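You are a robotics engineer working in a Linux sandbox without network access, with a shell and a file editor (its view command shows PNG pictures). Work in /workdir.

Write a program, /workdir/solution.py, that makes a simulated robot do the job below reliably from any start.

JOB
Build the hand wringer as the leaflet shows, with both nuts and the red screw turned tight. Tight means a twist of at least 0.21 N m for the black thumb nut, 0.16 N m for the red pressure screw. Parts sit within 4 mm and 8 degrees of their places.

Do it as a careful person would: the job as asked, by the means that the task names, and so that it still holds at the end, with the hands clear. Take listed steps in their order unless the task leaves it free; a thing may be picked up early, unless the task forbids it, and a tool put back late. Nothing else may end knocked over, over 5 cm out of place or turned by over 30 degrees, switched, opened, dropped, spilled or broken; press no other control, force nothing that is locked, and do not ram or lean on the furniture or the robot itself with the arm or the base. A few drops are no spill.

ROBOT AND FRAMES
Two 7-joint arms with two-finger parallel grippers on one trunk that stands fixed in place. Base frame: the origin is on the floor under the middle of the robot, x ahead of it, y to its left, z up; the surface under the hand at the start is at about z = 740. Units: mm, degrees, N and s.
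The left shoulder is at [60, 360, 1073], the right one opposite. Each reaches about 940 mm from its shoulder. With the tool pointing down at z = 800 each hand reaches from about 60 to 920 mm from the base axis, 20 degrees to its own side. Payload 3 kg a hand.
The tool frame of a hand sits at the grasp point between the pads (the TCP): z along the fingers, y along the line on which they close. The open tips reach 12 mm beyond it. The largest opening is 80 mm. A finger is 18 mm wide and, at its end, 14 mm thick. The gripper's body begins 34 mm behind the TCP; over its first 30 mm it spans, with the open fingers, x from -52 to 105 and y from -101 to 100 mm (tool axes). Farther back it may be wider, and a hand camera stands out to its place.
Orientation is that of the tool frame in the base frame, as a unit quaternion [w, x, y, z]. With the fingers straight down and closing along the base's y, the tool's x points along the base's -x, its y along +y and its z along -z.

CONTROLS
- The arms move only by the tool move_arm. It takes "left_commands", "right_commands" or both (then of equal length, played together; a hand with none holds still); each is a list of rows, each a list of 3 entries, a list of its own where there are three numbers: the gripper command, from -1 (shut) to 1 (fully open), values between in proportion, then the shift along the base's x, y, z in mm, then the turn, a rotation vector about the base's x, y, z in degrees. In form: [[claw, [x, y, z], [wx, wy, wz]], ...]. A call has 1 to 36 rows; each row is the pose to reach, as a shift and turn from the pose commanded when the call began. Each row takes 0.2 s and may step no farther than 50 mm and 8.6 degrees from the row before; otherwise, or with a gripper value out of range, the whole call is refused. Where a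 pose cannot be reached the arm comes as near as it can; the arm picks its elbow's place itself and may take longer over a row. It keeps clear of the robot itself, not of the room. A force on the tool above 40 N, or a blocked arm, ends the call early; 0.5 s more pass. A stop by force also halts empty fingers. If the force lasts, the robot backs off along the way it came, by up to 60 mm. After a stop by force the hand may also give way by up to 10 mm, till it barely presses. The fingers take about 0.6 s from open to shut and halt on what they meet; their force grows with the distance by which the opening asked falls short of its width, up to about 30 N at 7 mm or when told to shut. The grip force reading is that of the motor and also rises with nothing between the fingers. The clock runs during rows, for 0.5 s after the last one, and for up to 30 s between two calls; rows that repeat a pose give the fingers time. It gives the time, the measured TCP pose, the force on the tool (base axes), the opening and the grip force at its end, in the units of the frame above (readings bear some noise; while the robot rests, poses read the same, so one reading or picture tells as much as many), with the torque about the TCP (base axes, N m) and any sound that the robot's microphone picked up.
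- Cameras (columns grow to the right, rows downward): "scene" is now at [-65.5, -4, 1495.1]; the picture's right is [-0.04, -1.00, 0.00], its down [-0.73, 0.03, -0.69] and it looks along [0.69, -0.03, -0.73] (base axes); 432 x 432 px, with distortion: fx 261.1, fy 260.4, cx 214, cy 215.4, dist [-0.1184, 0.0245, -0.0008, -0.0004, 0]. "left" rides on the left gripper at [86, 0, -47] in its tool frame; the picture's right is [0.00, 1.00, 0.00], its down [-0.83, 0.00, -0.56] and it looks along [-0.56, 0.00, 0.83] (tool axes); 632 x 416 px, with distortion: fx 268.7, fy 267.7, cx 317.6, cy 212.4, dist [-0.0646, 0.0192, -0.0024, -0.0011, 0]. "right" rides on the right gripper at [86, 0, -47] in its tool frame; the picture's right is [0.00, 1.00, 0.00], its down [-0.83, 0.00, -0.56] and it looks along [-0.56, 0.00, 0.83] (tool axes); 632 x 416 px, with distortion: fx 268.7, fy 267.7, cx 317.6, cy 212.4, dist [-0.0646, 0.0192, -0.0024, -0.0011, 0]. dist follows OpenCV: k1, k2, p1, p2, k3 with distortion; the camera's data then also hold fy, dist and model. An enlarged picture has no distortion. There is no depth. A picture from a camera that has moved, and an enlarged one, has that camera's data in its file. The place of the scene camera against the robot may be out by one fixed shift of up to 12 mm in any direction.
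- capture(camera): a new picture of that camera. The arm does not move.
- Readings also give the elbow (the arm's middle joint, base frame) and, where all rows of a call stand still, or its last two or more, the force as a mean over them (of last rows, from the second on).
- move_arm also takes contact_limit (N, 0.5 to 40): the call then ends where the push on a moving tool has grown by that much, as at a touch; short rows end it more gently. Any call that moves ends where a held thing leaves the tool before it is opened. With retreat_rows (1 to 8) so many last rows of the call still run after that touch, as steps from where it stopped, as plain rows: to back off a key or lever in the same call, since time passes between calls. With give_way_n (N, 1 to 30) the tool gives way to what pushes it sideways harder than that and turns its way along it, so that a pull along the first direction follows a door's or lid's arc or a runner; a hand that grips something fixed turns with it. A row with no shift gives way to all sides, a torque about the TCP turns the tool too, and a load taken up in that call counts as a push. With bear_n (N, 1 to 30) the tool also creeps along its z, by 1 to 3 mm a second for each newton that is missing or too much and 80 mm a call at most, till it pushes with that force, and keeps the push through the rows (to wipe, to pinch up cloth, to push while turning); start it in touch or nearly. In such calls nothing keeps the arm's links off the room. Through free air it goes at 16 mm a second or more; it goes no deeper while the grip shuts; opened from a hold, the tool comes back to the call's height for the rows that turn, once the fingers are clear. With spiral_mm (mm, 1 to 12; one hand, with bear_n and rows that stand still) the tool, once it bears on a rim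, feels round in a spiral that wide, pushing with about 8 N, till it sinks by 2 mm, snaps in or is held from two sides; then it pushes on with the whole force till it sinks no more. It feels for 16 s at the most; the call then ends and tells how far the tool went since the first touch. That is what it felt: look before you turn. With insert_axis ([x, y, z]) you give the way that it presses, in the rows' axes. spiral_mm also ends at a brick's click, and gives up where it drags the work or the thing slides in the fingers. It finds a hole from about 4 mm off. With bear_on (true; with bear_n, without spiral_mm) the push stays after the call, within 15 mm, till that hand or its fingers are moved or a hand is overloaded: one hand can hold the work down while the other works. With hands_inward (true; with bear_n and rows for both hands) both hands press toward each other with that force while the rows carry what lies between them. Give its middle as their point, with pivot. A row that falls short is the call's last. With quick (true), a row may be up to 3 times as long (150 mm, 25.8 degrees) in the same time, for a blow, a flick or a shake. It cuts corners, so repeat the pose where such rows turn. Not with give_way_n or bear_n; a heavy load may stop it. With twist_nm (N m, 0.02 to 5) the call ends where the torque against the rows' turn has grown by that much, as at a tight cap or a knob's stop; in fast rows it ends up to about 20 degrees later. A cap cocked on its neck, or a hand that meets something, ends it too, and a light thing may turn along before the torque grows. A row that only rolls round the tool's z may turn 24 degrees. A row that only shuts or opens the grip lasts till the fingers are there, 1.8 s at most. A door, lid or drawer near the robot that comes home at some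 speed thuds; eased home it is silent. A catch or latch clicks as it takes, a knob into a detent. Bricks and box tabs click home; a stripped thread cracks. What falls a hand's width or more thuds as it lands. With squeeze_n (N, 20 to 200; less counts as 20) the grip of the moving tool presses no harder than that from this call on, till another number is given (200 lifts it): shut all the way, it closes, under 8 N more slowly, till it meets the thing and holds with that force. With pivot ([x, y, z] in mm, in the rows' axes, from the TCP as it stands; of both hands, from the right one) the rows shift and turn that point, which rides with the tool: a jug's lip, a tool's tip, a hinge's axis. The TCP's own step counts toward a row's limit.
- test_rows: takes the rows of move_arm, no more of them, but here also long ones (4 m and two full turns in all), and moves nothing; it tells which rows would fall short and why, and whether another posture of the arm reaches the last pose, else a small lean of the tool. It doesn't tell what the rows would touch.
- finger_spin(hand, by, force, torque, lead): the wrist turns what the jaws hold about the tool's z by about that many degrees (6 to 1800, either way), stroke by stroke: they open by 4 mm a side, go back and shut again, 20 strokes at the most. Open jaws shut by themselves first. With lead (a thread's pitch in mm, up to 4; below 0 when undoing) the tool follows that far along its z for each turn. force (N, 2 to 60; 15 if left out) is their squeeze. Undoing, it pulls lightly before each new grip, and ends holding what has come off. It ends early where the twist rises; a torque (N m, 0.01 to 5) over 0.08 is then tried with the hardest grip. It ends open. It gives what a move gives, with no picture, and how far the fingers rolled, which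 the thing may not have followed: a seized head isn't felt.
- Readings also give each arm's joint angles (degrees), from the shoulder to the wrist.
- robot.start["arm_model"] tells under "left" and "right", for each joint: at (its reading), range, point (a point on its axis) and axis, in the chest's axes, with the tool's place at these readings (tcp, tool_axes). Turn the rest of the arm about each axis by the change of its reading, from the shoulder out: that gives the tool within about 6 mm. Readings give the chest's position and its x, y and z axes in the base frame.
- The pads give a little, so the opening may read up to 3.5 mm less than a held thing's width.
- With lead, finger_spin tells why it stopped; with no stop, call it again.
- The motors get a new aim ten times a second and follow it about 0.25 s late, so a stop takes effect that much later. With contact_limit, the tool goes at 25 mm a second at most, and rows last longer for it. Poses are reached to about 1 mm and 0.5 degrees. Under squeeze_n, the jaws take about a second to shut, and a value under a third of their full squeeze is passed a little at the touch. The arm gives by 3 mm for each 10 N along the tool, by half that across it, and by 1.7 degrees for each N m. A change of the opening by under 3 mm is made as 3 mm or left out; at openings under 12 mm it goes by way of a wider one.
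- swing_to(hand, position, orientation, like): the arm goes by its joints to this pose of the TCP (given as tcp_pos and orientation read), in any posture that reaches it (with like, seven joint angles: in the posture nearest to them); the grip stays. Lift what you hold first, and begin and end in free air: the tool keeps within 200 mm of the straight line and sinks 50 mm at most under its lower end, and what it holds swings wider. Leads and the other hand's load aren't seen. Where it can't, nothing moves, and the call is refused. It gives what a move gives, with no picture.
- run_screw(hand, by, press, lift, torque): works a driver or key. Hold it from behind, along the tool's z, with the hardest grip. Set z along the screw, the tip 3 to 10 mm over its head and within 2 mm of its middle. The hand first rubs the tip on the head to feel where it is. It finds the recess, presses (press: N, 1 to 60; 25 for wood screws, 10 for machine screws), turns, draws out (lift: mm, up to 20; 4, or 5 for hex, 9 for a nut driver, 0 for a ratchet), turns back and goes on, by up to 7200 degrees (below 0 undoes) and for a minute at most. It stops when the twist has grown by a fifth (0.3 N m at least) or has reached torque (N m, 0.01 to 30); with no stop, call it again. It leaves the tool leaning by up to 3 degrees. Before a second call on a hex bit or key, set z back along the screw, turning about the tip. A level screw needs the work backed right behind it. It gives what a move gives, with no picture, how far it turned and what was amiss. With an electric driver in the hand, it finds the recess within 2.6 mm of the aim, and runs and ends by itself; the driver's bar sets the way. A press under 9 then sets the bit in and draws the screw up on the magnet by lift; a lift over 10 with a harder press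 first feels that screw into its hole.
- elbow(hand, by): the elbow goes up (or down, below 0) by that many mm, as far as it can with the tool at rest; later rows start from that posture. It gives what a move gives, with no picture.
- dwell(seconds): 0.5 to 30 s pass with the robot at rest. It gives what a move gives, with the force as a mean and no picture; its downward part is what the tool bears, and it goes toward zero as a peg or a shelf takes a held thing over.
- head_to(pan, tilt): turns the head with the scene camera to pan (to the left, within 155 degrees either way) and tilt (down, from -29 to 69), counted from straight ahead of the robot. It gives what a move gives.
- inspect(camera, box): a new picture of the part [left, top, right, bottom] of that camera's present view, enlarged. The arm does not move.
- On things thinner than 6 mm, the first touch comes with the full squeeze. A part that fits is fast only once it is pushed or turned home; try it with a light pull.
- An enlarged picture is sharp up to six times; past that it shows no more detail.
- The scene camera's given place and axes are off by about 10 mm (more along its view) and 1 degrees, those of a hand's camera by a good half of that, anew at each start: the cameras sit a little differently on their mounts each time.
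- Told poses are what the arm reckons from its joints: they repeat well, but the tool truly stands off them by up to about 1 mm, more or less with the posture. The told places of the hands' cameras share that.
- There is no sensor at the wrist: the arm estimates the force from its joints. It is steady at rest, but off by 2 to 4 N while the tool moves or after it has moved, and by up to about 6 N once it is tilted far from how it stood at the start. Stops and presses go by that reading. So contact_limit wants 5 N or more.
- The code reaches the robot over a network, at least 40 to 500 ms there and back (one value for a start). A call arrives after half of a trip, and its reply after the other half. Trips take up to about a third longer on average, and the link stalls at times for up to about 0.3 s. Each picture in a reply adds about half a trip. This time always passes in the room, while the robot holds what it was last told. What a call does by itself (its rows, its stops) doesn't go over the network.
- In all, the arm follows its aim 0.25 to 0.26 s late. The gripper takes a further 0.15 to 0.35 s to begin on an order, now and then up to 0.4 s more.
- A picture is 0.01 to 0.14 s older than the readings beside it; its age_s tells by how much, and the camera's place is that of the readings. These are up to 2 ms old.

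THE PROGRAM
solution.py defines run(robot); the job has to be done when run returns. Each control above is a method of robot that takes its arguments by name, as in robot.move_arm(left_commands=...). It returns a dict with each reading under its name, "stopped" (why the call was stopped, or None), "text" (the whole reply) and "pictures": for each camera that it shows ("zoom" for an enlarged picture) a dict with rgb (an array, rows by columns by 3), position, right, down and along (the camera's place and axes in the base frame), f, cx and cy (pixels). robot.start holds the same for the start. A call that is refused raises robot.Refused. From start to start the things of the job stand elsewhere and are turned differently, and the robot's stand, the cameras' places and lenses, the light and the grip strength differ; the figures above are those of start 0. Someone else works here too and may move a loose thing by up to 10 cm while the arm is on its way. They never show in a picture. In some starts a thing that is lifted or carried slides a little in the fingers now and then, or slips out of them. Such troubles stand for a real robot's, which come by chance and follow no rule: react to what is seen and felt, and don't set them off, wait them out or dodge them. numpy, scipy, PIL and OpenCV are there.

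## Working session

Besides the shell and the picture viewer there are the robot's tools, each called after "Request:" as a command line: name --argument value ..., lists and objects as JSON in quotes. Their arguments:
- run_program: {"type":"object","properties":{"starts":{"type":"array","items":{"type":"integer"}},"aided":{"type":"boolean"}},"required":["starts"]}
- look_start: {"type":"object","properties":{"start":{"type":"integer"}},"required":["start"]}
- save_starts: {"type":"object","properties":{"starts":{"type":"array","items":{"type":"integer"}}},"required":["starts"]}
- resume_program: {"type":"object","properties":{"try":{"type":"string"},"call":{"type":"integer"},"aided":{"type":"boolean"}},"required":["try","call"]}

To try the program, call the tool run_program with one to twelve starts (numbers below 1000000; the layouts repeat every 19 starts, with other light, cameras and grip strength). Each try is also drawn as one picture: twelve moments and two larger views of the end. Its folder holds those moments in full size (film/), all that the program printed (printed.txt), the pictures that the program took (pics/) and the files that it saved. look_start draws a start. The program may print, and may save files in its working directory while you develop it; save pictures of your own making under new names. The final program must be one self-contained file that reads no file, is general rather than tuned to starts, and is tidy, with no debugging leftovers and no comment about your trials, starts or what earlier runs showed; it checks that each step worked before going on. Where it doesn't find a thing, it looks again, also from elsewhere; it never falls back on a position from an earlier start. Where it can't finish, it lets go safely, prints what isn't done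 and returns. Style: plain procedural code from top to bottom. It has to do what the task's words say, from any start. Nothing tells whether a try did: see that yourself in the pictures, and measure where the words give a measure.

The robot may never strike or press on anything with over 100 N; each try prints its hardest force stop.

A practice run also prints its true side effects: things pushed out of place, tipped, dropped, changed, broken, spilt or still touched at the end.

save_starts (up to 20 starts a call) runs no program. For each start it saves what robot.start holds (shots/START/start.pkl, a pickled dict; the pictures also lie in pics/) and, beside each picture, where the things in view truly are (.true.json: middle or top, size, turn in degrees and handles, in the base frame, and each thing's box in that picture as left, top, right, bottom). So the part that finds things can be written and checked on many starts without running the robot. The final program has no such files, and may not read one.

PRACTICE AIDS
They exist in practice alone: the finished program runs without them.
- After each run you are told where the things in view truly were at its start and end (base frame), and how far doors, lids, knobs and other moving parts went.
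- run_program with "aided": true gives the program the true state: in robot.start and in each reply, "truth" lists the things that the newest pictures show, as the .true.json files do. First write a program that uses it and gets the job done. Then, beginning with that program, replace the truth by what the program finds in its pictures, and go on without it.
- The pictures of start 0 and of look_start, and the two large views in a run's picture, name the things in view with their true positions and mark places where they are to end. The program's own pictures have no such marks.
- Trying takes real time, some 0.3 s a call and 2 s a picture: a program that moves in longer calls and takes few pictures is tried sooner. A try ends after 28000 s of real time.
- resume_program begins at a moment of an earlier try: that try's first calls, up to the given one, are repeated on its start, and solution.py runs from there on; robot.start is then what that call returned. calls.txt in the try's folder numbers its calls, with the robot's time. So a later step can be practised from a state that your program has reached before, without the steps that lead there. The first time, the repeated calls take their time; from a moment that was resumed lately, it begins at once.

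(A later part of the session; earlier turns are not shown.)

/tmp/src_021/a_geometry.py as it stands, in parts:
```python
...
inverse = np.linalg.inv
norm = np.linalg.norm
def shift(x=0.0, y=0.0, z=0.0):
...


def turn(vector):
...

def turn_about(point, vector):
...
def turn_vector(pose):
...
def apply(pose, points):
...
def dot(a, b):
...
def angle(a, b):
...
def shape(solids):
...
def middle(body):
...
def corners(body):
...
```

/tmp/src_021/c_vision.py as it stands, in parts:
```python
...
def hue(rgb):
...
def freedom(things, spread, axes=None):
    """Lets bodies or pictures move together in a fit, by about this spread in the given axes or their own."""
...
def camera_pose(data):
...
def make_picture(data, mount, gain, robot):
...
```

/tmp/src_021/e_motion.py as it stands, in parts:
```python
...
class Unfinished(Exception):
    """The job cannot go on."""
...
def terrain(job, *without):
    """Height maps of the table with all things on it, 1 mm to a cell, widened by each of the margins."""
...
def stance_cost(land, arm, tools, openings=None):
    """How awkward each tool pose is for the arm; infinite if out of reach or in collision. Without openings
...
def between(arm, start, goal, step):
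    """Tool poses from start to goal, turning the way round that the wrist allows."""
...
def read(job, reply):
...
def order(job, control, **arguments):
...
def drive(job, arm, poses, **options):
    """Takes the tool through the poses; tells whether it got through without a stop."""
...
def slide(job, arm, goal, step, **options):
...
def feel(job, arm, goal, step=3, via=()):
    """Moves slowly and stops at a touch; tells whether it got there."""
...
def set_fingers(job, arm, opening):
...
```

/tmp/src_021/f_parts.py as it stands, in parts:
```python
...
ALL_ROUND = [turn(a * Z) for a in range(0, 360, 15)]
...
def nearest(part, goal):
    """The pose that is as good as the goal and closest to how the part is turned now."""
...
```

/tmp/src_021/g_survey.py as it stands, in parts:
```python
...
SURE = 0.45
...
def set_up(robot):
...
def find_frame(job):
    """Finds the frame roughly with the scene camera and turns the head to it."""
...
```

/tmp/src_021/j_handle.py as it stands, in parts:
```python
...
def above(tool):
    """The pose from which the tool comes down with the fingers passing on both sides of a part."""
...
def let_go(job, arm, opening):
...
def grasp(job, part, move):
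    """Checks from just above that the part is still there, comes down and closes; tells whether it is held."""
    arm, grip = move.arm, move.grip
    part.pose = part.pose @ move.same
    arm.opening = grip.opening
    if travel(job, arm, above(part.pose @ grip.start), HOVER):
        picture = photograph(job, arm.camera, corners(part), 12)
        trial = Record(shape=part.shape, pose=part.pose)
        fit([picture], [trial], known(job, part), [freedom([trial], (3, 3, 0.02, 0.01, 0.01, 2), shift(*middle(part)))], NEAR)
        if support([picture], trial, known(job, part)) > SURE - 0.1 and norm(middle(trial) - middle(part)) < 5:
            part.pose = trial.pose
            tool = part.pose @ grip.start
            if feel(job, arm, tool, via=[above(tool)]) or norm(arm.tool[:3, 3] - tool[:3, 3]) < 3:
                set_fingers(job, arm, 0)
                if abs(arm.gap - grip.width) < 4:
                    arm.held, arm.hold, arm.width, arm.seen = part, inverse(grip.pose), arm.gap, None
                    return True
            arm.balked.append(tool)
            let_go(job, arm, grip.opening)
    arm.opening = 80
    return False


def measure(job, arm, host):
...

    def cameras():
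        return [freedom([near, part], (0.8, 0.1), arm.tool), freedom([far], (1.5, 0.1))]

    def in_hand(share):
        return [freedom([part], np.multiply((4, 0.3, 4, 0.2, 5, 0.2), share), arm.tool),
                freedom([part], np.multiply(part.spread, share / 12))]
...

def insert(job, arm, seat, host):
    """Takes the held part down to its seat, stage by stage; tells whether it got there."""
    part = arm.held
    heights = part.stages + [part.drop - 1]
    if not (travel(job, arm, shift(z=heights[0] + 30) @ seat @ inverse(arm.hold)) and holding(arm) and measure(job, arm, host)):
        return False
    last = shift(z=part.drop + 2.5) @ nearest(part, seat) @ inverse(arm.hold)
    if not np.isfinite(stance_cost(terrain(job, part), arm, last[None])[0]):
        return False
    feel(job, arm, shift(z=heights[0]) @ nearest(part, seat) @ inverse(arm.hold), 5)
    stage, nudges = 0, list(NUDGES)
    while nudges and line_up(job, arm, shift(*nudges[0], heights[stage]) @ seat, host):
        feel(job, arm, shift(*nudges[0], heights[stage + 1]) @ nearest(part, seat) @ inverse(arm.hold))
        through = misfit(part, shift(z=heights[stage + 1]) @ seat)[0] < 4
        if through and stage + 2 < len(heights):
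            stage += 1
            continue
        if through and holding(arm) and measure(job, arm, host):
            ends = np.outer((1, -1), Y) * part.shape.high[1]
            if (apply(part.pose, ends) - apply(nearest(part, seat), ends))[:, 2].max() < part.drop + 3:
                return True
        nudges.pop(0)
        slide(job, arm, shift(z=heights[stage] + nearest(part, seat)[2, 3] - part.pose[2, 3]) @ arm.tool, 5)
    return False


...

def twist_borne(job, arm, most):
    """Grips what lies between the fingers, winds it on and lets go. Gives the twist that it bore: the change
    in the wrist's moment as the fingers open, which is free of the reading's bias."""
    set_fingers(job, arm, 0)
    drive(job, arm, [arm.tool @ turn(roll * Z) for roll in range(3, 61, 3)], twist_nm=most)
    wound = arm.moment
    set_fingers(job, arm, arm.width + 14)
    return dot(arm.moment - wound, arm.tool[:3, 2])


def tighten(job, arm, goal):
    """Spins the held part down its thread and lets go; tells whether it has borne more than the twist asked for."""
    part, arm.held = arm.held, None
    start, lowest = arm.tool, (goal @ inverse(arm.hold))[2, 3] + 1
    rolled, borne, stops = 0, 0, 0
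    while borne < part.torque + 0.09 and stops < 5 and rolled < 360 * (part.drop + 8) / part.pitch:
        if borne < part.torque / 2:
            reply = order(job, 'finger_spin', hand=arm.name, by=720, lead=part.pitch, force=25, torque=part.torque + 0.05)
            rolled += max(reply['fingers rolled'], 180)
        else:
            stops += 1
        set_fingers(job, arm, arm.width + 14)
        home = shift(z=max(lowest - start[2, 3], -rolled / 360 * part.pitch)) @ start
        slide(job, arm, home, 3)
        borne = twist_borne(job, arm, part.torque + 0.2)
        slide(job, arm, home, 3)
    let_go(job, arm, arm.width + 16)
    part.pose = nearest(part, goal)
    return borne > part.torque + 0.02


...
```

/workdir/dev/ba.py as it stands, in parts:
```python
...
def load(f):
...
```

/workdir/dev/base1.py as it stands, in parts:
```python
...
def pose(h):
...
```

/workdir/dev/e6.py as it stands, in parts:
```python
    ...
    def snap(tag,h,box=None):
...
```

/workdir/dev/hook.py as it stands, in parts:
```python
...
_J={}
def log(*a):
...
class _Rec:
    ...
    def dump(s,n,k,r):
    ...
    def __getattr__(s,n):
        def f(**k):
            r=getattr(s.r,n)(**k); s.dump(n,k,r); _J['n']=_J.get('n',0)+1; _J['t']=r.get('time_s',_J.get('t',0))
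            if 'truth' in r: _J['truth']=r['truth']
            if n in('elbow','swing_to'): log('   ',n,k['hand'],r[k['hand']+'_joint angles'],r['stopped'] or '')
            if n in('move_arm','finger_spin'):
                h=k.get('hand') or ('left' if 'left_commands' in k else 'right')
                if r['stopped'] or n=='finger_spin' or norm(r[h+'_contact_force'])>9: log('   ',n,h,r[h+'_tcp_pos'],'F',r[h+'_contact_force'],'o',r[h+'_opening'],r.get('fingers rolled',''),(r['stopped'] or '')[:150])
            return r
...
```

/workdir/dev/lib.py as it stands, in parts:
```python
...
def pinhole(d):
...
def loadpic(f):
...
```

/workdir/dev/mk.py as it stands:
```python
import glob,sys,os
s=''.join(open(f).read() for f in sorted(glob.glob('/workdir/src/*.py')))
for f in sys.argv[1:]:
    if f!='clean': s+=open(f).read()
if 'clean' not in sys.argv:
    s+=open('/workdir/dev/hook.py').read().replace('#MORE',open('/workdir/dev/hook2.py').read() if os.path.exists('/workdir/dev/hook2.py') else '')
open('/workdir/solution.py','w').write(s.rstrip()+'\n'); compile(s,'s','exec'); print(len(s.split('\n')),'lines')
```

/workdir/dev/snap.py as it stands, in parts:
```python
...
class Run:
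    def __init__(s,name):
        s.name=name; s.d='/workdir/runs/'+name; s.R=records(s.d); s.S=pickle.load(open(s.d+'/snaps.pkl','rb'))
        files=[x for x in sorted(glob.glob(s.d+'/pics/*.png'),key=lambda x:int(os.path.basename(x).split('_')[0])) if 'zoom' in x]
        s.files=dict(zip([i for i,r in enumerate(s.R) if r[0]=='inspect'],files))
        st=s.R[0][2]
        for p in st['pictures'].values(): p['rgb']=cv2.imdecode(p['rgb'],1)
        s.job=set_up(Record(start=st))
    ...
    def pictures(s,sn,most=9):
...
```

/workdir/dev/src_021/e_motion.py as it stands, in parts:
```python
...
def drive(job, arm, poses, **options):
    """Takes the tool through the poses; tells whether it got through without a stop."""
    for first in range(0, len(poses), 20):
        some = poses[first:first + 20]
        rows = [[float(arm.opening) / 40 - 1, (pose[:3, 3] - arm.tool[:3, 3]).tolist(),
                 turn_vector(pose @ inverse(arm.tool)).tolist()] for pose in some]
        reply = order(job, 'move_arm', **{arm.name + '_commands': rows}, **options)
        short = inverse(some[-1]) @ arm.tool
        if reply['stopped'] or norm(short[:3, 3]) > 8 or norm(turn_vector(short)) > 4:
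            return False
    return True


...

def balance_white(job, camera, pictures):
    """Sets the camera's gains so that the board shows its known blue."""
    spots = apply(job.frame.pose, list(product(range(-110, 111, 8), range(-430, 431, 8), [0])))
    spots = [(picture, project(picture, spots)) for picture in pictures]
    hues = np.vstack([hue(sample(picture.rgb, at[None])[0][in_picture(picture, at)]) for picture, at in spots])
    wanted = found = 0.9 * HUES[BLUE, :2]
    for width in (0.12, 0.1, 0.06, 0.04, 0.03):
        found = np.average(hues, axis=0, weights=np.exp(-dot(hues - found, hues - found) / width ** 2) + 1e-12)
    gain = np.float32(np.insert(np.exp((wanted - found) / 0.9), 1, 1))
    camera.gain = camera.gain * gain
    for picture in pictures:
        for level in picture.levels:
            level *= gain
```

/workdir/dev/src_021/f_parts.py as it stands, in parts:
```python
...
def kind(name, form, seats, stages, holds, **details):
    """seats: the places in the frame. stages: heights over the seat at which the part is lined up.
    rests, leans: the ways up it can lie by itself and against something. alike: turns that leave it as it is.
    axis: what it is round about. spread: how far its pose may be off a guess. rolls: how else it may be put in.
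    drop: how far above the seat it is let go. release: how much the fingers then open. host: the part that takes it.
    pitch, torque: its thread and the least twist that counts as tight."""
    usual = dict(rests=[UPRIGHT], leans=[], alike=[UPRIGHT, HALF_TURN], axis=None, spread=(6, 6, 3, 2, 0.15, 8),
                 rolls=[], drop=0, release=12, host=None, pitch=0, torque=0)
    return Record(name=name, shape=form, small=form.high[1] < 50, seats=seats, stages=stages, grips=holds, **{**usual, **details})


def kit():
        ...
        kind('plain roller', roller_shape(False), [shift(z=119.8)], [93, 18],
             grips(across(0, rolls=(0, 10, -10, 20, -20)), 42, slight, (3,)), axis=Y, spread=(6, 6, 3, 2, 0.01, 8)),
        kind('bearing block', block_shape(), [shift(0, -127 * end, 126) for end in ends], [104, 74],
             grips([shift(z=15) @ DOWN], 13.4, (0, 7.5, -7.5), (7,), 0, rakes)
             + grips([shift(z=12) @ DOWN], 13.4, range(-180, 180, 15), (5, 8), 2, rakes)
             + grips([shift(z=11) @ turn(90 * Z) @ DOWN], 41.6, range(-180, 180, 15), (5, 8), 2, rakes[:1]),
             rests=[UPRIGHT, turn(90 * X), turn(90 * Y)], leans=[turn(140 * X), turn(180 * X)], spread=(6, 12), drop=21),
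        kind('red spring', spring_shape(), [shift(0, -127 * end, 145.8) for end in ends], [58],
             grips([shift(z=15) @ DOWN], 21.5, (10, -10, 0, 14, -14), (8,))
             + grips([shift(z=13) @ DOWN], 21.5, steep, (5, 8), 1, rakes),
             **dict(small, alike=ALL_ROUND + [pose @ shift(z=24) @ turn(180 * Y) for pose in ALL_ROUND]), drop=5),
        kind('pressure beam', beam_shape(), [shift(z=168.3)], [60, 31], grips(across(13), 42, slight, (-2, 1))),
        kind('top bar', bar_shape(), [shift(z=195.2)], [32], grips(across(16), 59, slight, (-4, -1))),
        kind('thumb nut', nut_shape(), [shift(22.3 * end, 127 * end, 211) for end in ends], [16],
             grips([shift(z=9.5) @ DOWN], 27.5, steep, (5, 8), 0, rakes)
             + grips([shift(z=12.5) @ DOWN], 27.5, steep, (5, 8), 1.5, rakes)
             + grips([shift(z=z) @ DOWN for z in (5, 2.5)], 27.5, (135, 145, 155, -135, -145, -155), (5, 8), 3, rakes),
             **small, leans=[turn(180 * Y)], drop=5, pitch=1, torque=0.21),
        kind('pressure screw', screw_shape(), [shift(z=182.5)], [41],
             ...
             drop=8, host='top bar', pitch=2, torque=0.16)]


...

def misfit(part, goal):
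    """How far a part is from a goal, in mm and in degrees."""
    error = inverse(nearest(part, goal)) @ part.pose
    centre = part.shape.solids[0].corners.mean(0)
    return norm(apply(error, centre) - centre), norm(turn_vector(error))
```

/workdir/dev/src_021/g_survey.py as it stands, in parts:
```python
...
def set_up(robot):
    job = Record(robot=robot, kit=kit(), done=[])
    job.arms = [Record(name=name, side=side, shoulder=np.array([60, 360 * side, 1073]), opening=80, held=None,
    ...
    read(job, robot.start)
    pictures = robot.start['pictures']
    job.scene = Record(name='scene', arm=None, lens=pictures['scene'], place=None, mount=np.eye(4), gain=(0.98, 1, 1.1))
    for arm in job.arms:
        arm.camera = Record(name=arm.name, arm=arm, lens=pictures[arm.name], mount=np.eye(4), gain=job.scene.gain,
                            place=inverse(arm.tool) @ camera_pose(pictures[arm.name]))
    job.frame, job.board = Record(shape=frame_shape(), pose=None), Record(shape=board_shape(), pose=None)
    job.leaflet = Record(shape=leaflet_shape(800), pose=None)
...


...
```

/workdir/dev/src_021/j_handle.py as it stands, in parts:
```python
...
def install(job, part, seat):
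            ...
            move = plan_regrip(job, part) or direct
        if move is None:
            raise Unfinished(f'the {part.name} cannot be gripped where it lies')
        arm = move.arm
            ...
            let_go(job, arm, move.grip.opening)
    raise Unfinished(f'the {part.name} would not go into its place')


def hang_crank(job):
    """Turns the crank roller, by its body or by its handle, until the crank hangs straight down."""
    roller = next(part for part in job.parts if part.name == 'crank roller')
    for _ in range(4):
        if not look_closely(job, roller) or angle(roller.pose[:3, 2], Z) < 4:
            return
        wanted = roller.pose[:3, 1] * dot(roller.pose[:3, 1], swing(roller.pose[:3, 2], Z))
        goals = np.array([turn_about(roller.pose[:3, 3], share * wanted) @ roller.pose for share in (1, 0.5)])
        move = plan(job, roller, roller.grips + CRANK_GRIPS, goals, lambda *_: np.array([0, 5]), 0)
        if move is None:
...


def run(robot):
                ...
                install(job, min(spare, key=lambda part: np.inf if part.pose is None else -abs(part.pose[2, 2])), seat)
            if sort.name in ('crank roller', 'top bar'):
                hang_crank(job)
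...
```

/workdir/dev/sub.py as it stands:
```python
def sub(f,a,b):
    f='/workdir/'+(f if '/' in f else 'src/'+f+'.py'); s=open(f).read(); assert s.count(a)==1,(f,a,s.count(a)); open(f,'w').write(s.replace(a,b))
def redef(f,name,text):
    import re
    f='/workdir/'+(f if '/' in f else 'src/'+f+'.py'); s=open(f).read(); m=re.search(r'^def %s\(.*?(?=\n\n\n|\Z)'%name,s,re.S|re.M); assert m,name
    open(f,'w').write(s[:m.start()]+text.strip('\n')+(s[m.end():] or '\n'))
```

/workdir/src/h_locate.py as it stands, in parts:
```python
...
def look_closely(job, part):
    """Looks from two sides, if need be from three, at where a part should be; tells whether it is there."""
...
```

```bash
cd /workdir && export OMP_NUM_THREADS=1 && python3 - <<'E'
exec(open('dev/sub.py').read())
redef('j_handle','twist_borne','''
def twist_borne(job, arm):
    """Grips what lies between the fingers, winds it on a little and lets go. Gives the twist that it bore: the
    change in the wrist's moment as the fingers open, which is free of the reading's bias."""
    start = arm.tool
    set_fingers(job, arm, 0)
    drive(job, arm, [arm.tool @ turn(roll * Z) for roll in range(2, 13, 2)])
    wound = arm.moment
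    set_fingers(job, arm, arm.width + 14)
    borne = dot(arm.moment - wound, arm.tool[:3, 2])
    slide(job, arm, start, 3)
    return borne
''')
redef('j_handle','tighten','''
def tighten(job, arm, goal):
    """Spins the held part down its thread and lets go; tells whether it has borne more than the twist asked for."""
    part, arm.held = arm.held, None
    start, lowest = arm.tool, (goal @ inverse(arm.hold))[2, 3] + 1
    turns, borne, wanted = 0, [0, 0], part.torque + 0.05
    while np.mean(borne[-2:]) < wanted and turns < (part.drop + 8) / part.pitch + 2:
        if borne[-1] < wanted / 2:
            reply = order(job, 'finger_spin', hand=arm.name, by=720, lead=part.pitch, force=25, torque=wanted)
            turns += max(reply['fingers rolled'] / 360, 1)
            set_fingers(job, arm, arm.width + 14)
        else:
            turns += 0.4
        slide(job, arm, shift(z=max(lowest - start[2, 3], -turns * part.pitch)) @ start, 3)
        borne.append(twist_borne(job, arm))
    let_go(job, arm, arm.width + 16)
    part.pose = nearest(part, goal)
    return np.mean(borne[-2:]) >= wanted
''')
sub('j_handle',"> SURE - 0.1 and norm(middle(trial)","> SURE / 2 and norm(middle(trial)")
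sub('j_handle',"if feel(job, arm, tool, via=[above(tool)]) or norm(arm.tool[:3, 3] - tool[:3, 3]) < 3:",
 "feel(job, arm, tool, via=between(arm, arm.tool, above(tool), 5))\n            if norm(arm.tool[:3, 3] - tool[:3, 3]) < 3:")
sub('j_handle','''    last = shift(z=part.drop + 2.5) @ nearest(part, seat) @ inverse(arm.hold)
    if not np.isfinite(stance_cost(terrain(job, part), arm, last[None])[0]):
        return False
''','''    seat = reachable_seat(job, arm, seat)
    if seat is None:
        return False
''')
sub('j_handle','def insert(','''def reachable_seat(job, arm, seat):
    """The seat, tilted as little as it takes to leave room for the hand as it now holds the part; or None."""
    part = arm.held
    foot = apply(seat, part.shape.middle) - Z * part.shape.middle[2]
    seats = [turn_about(foot, share * part.cant * arm.tool[:3, 1]) @ seat for share in (0, 0.5, -0.5, 1, -1)]
    tools = np.array([shift(z=part.drop + 2.5) @ nearest(part, pose) @ inverse(arm.hold) for pose in seats])
    able = np.isfinite(stance_cost(terrain(job, part), arm, tools))
    return seats[able.argmax()] if able.any() else None


def insert(''')
sub('j_handle','''    def cameras():
        return [freedom([near, part], (0.8, 0.1), arm.tool), freedom([far], (1.5, 0.1))]
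''','''    def cameras():
        # From over the threads too little of the frame is in sight to tell the hand's height.
        spread = (0.8, 0.8, 0.1 if part.pitch else 0.8, 0.1, 0.1, 0.1)
        return [freedom([near, part], spread, shift(*arm.tool[:3, 3])), freedom([far], (1.5, 0.1))]
''')
sub('f_parts',"(10, -10, 0, 14, -14), (8,))","(8, -8, 0, 12, -12), (8,))")
sub('f_parts',"for pose in ALL_ROUND]), drop=5),","for pose in ALL_ROUND]), drop=5, cant=6),")
sub('f_parts',"drop=5, pitch=1","drop=6.5, pitch=1")
sub('f_parts',"rolls=[], drop=0,","rolls=[], cant=0, drop=0,")
sub('f_parts','''    drop: how far above the seat it is let go. release: how much the fingers then open. host: the part that takes it.
''','''    cant: how far it may be tilted as it goes in. drop: how far above the seat it is let go.
    release: how much the fingers then open. host: the part that takes it.
''')
redef('f_parts','misfit','''
def misfit(part, goal):
    """How far a part is from a goal, in mm and in degrees."""
    goal, centre = nearest(part, goal), part.shape.solids[0].corners.mean(0)
    return norm(apply(part.pose, centre) - apply(goal, centre)), norm(turn_vector(inverse(goal) @ part.pose))


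def rest_on(part, goal, most=np.inf):
    """Corrects the height of a part that lies on its seat, which is known better than it can be seen."""
    part.pose = shift(z=np.clip(nearest(part, goal)[2, 3] - part.pose[2, 3], -most, most)) @ part.pose
''')
E
grep -n "off < 3.3" -B4 -A4 src/j_handle.py; ls runs/021_start24/pics | head; ls shots/100 shots/100/pics
```

```text
199-    for _ in range(12):
200-        locate(job, part)
201-        goal = host.pose @ (seat if host is job.frame else inverse(host.seat) @ seat)
202-        off, turned = misfit(part, goal)
203:        if off < 3.3 and turned < 6.5 and tight:
204-            part.seat = seat
205-            return
206-        off_thread, tilt = misfit(part, shift(z=part.drop / 2) @ goal)
207-        if part.pitch and off_thread < part.drop / 2 + 4 and tilt < 15:
000_left.json
000_left.png
000_right.json
000_right.png
000_scene.json
000_scene.png
005_scene.json
005_scene.png
006_zoom.json
006_zoom.png
shots/100:
pics
start.pkl

shots/100/pics:
000_left.json
000_left.png
000_left.true.json
000_right.json
000_right.png
000_right.true.json
000_scene.json
000_scene.png
000_scene.true.json
```

```bash
cd /workdir && export OMP_NUM_THREADS=1 && python3 - <<'E'
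exec(open('dev/sub.py').read())
redef('f_parts','rest_on','''
def seated(part, goal, slack=0.0):
    """Whether a part is seen in its place. It cannot have sunk into its seat, so a low reading is excused."""
    off, turned = min(misfit(part, goal), misfit(part, shift(z=-1.5) @ goal))
    return off < 3.3 + slack and turned < 6.5 + slack


def rest_on_seat(job, part):
    """Corrects the height of a seated part, which is known better than it can be seen."""
    part.pose = shift(z=nearest(part, job.frame.pose @ part.seat)[2, 3] - part.pose[2, 3]) @ part.pose
''')
sub('j_handle','''        off, turned = misfit(part, goal)
        if off < 3.3 and turned < 6.5 and tight:
            part.seat = seat
            return
''','''        if tight and seated(part, goal):
            break
''')
sub('j_handle','''        if move is None:
            raise Unfinished(f'the {part.name} cannot''','''        if move is None and tight and seated(part, goal, 1.2):
            break
        if move is None:
            raise Unfinished(f'the {part.name} cannot''')
sub('j_handle','''    raise Unfinished(f'the {part.name} would not go into its place')
''','''    else:
        raise Unfinished(f'the {part.name} would not go into its place')
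    part.seat = seat
    rest_on_seat(job, part)
''')
sub('j_handle','''    for _ in range(4):
        if not look_closely(job, roller) or angle(roller.pose[:3, 2], Z) < 4:
            return
''','''    for _ in range(4):
        found = look_closely(job, roller)
        rest_on_seat(job, roller)
        if not found or angle(roller.pose[:3, 2], Z) < 4:
            return
''')
sub('j_handle',"('crank roller', 'top bar')","('crank roller', 'thumb nut')")
sub('g_survey',", done=[])",")")
sub('e_motion','''        reply = order(job, 'move_arm', **{arm.name + '_commands': rows}, **options)
''','''        try:
            reply = order(job, 'move_arm', **{arm.name + '_commands': rows}, **options)
        except job.robot.Refused:
            return False
''')
E
cat > dev/w1.py <<'E'
exec(open('/workdir/dev/snap.py').read())
# compare white patch gain with the calibrated gain
def white(rgb):
    px=rgb[::3,::3].reshape(-1,3).astype(np.float32); px=px[px.max(1)<250]; px=px[px.sum(1)>np.percentile(px.sum(1),70)]
    return -np.median(hue(px),0)
D=[]
for d in sorted(glob.glob('/workdir/runs/02[01]_start*')):
    r=Run(os.path.basename(d)); P=r.R[0][2]['pictures']
    w=[white(P[c]['rgb']) for c in('scene','left','right')]
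    g=[np.log(np.array(c[1])[::2]) for c in r.S[0]['cams']] if r.S else np.zeros((3,2))
    print(d[-7:],np.ravel(g).round(2),(np.array(g)-w).ravel().round(2))
    if r.S: D.append((np.array(g)-w).ravel())
print(np.mean(D,0),np.std(D,0))
E
python3 dev/w1.py
```

```text
_start1 [-0.07  0.1  -0.03  0.08 -0.12  0.14] [-0.04  0.06 -0.02  0.04 -0.04  0.05]
start14 [-0.02  0.09 -0.02  0.13 -0.01  0.09] [-0.03  0.08 -0.02  0.05 -0.02  0.05]
start15 [-0.06  0.12 -0.05  0.14  0.03  0.07] [-0.04  0.06 -0.02  0.05 -0.02  0.04]
start16 [ 0.    0.09  0.02  0.11 -0.09  0.17] [-0.02  0.07 -0.01  0.05 -0.03  0.06]
start18 [-0.06  0.1  -0.07  0.1  -0.02  0.1 ] [-0.03  0.05 -0.03  0.05 -0.02  0.04]
_start3 [-0.12  0.18 -0.01  0.1  -0.07  0.13] [-0.05  0.07 -0.02  0.05 -0.03  0.05]
_start4 [-0.01  0.04 -0.01  0.03 -0.06  0.07] [-0.02  0.06 -0.02  0.03 -0.03  0.04]
_start5 [-0.01  0.11 -0.    0.17  0.    0.09] [-0.02  0.04 -0.02  0.06 -0.02  0.05]
_start6 [-0.06  0.1  -0.05  0.09 -0.06  0.1 ] [-0.04  0.05 -0.02  0.05 -0.03  0.05]
_start7 [-0.07  0.13  0.08  0.03 -0.07  0.13] [-0.03  0.05 -0.    0.04 -0.03  0.05]
_start8 [-0.09  0.14 -0.03  0.12 -0.09  0.17] [-0.04  0.07 -0.02  0.05 -0.04  0.06]
_start9 [-0.02  0.1  -0.04  0.12 -0.03  0.11] [-0.03  0.07 -0.02  0.05 -0.03  0.05]
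start10 [0.02 0.08 0.   0.11 0.04 0.05] [-0.02  0.06 -0.02  0.05 -0.01  0.04]
start11 [-0.01  0.05 -0.01  0.07 -0.04  0.07] [-0.02  0.06 -0.01  0.04 -0.02  0.04]
start17 [-0.05  0.14 -0.11  0.19 -0.03  0.14] [-0.04  0.07 -0.03  0.06 -0.03  0.05]
start20 [ 0.07  0.03 -0.04  0.12 -0.03  0.11] [-0.02  0.03 -0.02  0.05 -0.02  0.05]
start22 [-0.07  0.11 -0.03  0.1  -0.04  0.1 ] [-0.04  0.07 -0.02  0.05 -0.03  0.05]
start23 [-0.01  0.13 -0.04  0.15 -0.03  0.12] [-0.03  0.06 -0.02  0.06 -0.03  0.05]
start24 [0. 0. 0. 0. 0. 0.] [ 0.28 -0.21  0.   -0.05 -0.01 -0.05]
start25 [-0.02  0.03 -0.02  0.07  0.01  0.04] [-0.03  0.06 -0.02  0.04 -0.02  0.04]
start27 [-0.11  0.14 -0.07  0.12 -0.08  0.12] [-0.04  0.06 -0.03  0.05 -0.03  0.05]
start28 [-0.1   0.17 -0.01  0.09 -0.03  0.1 ] [-0.04  0.07 -0.02  0.05 -0.02  0.05]
start33 [-0.03  0.08 -0.04  0.09 -0.03  0.08] [-0.03  0.06 -0.02  0.04 -0.03  0.04]
start34 [-0.03  0.11 -0.05  0.12  0.04  0.07] [-0.03  0.06 -0.02  0.06 -0.01  0.04]
[-0.03  0.06 -0.02  0.05 -0.03  0.05] [0.01 0.01 0.01 0.01 0.01 0.01]
```

```bash
cd /workdir && export OMP_NUM_THREADS=1 && python3 - <<'E'
exec(open('dev/sub.py').read())
sub('e_motion','def balance_white(','''def rough_gain(rgb):
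    """Gains that give the bright part of a picture, which is the table, its slightly cool grey."""
    pixels = rgb[rgb.max(2) < 250].astype(np.float32)
    bright = pixels[pixels.sum(1) >= np.percentile(pixels.sum(1), 70)]
    return np.insert(np.exp((-0.025, 0.055) - np.median(hue(bright), axis=0)), 1, 1)


def balance_white(''')
sub('g_survey','''    job.scene = Record(name='scene', arm=None, lens=pictures['scene'], place=None, mount=np.eye(4), gain=(0.98, 1, 1.1))
    for arm in job.arms:
        arm.camera = Record(name=arm.name, arm=arm, lens=pictures[arm.name], mount=np.eye(4), gain=job.scene.gain,
                            place=inverse(arm.tool) @ camera_pose(pictures[arm.name]))
''','''    cameras = {name: Record(name=name, arm=None, lens=data, place=None, mount=np.eye(4), gain=rough_gain(data['rgb']))
               for name, data in robot.start['pictures'].items()}
    job.scene = cameras['scene']
    for arm in job.arms:
        arm.camera = cameras[arm.name]
        arm.camera.arm, arm.camera.place = arm, inverse(arm.tool) @ camera_pose(arm.camera.lens)
''')
sub('g_survey',"    pictures = robot.start['pictures']\n","")
sub('dev/hook.py',"            r=getattr(s.r,n)(**k); s.dump(n,k,r);","            if _J.get('t',0)>3600: raise RuntimeError('time cap')\n            r=getattr(s.r,n)(**k); s.dump(n,k,r);")
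sub('dev/snap.py',"p['rgb']=cv2.imdecode(p['rgb'],1)","p['rgb']=cv2.imdecode(p['rgb'],1) if p['rgb'].ndim<3 else p['rgb']")
E
cat > dev/w2.py <<'E'
exec(open('/workdir/dev/lib.py').read())
# find_frame on the saved start pictures
for d in sorted(glob.glob('/workdir/shots/1??'))+['/workdir/runs/021_start24']:
    if 'runs' in d:
        f=open(d+'/rec.pkl','rb'); st=pickle.load(f)[2]
        for p in st['pictures'].values(): p['rgb']=cv2.imdecode(p['rgb'],1)
        data=loadpic(d+'/pics/006_zoom.png'); true=None
    else:
        st=pickle.load(open(d+'/start.pkl','rb')); data=pinhole(st['pictures']['scene'])
        t=json.load(open(d+'/pics/000_scene.true.json')); t=t if isinstance(t,list) else t.get('things',t); true=[x for x in t if 'frame' in x['name']][0]; true=true.get('middle',true.get('top'))
    job=set_up(Record(start=st)); g0=job.scene.gain
    turn_head=lambda *a:None; photograph=lambda job,cam,*a:make_picture(data,cam.mount,cam.gain,[])
    _s=support; S=[]
    def support(*a): S.append(_s(*a)); return S[-1]
    try: find_frame(job); res=(job.frame.pose[:2,3]-(true[:2] if true else 0)).round(), round(turn_vector(job.frame.pose)[2],1)
    except Unfinished: res='NOT FOUND'
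    support=_s
    print(d[-3:],np.log(g0[::2]).round(2),np.log(job.scene.gain/g0)[::2].round(2),*[np.log(a.camera.gain[::2]).round(2) for a in job.arms],res,round(max(S),2),flush=True)
E
python3 dev/w2.py | sed 's/  */ /g; s/array//; s/np.float64//'
```

```text
100 [-0.04 0.1 ] [-0.01 0.02] [-0.02 0.11] [0.01 0.11] (([529., 13.]), (0.6)) 0.69
101 [0.01 0.06] [-0. -0.01] [0.02 0.07] [0.02 0.06] (([607., 20.]), (-0.2)) 0.67
102 [-0.08 0.16] [-0.02 0.02] [-0.03 0.15] [-0.07 0.17] (([561., 68.]), (1.0)) 0.7Traceback (most recent call last):
  File "/workdir/dev/w2.py", line 10, in <module>
    t=json.load(open(d+'/pics/000_scene.true.json')); t=t if isinstance(t,list) else t.get('things',t); true=[x for x in t if 'frame' in x['name']][0]; true=true.get('middle',true.get('top'))
                                                                                                             ~~~~~~~~~~~~~~~~~~~~~~~~~~~~~~~~~~~~~~^^^
IndexError: list index out of range
```

```bash
cd /workdir && export OMP_NUM_THREADS=1 && sed -i '/true.json/c\        true=None' dev/w2.py && python3 dev/w2.py | sed 's/  */ /g; s/array//; s/np.float64//; s/[][()]//g'
```

```text
100 -0.04 0.1  -0.01 0.02 -0.02 0.11 0.01 0.11 529., 13., 0.6 0.69
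101 0.01 0.06 -0. -0.01 0.02 0.07 0.02 0.06 607., 20., -0.2 0.67
102 -0.08 0.16 -0.02 0.02 -0.03 0.15 -0.07 0.17 561., 68., 1.0 0.7
103 0.02 0.08 0. 0. -0.01 0.11 -0.03 0.12 510., 112., 0.2 0.68
104 0. 0.05 0.01 0.03 0. 0.1 -0.01 0.09 572., 58., 0.8 0.69
105 -0.03 0.1  -0.01 0.01 -0.07 0.15 -0.04 0.12 591., -57., -0.2 0.68
106 -0.06 0.17 -0.02 0.01 -0.04 0.16 -0.04 0.16 561., 65., 0.8 0.72
107 -0.05 0.09 -0.02 0.01 0.02 0.05 -0.04 0.1  525., -42., -0.6 0.68
108 -0.02 0.05 -0.01 0.02 -0.05 0.1  -0.05 0.09 503., -40., 0.6 0.74
109 0. 0.04 -0.01 -0.01 -0.01 0.07 0.04 0.01 607., 35., 0.5 0.66
110 -0.05 0.14 -0.01 0.  -0.04 0.13 -0.01 0.12 520., -9., 0.2 0.72
111 -0.09 0.2  -0.02 0.  -0.13 0.21 -0.09 0.2  515., 20., -0.2 0.69
112 -0.01 0.08 -0.01 0.01 -0.08 0.13 -0.02 0.09 653., 53., 0.4 0.64
113 0. 0.07 -0. 0.01 -0.04 0.11 -0.01 0.09 560., 47., -0.6 0.67
114 -0.01 0.12 -0. -0. 0.01 0.1  0.03 0.07 522., 11., -0.4 0.67
115 -0.05 0.09 -0.02 0.01 -0.04 0.12 -0.05 0.14 500., -2., -0.6 0.76
116 0. 0.09  0.01 -0.  -0.06 0.14 -0.03 0.11 501., -56., -0.2 0.74
117 -0.03 0.08 -0.01 0.03 0.03 0.08 -0.1 0.14 601., -16., -0.4 0.65
118 -0.01 0.08 -0.01 0.01 -0.04 0.11 -0.02 0.09 565., -49., -0.4 0.64
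119 -0.03 0.08 -0.01 0.  -0.07 0.12 -0.03 0.09 519., -4., -0.2 0.67
120 0. 0.07 -0.01 0.  -0.05 0.13 -0.05 0.15 606., -18., -0.2 0.63
121 -0.07 0.14 -0.02 0.01 -0.05 0.14 -0.07 0.16 573., 66., 0.3 0.71
122 0.02 0.04  0.01 -0.02 0.05 0.04 -0.02 0.08 513., 95., 0.1 0.71
123 -0.03 0.12 -0.01 0.01 -0.04 0.16 -0.02 0.14 567., 50., 0.2 0.73
124 -0.01 0.04 -0.01 0.01 -0.07 0.13 -0.02 0.13 562., -11., 0.5 0.71
125 -0.01 0.11 -0.01 0.  -0.04 0.14 -0.06 0.12 556., 46., 0.7 0.62
126 -0.03 0.07 -0. 0.01 -0.01 0.06 0.01 0.08 522., -44., 0.2 0.73
127 0.05 0.1   0.01 -0.  -0.07 0.16 -0.05 0.07 529., -51., -0.6 0.72
128 0.01 0.08 0. 0. -0.03 0.11 -0.04 0.12 596., 26., 0.2 0.71
129 -0.07 0.16 -0.02 0.01 -0.07 0.16 -0.12 0.17 525., 23., 0.1 0.71
130 0.01 0.03 0. 0. -0.02 0.1  -0.02 0.08 507., -5., -0.3 0.71
131 -0.03 0.13 -0.01 0.02 -0.02 0.15 -0.04 0.13 670., 50., -0.1 0.71
132 0.02 0.05 0.01 0.02 -0.01 0.09 -0.02 0.09 556., 59., 0.0 0.68
133 -0.06 0.13 -0.02 0.02 -0.06 0.13 -0.07 0.14 532., -1., -0.9 0.74
134 0.02 0.05  0.01 -0.  -0.01 0.07 0.05 0.05 507., 16., 0.7 0.7
135 -0.04 0.12 -0.01 0.01 -0.02 0.12 -0.03 0.13 492., -73., -1.0 0.69
136 -0.01 0.14 -0.02 0.01 -0.04 0.17 -0.06 0.16 607., 16., -0.3 0.68
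137 -0.09 0.17 -0.02 0.  -0.07 0.13 -0.01 0.11 564., -51., 0.3 0.72
138 -0.03 0.1  -0.01 0.01 -0.07 0.12 -0.04 0.09 502., 41., 0.7 0.69
139 -0.02 0.06 -0.01 0.01 -0.03 0.09 0.01 0.06 592., 18., -0.8 0.66
t24 -0.3 0.27 -0.05 0.02 -0.03 0.1  -0.01 0.11 509., 10., -0.2 0.83
```

```bash
cd /workdir && python3 - <<'E'
import cv2,numpy as np
d='runs/021_start24/pics/'
ims=[cv2.imread(d+f) for f in('000_scene.png','005_scene.png','006_zoom.png','000_left.png')]
cv2.imwrite('/tmp/a.png',np.hstack([cv2.resize(i,(int(i.shape[1]*260/i.shape[0]),260),interpolation=cv2.INTER_AREA) for i in ims]))
E
python3 dev/mk.py
```

```text
1630 lines
```

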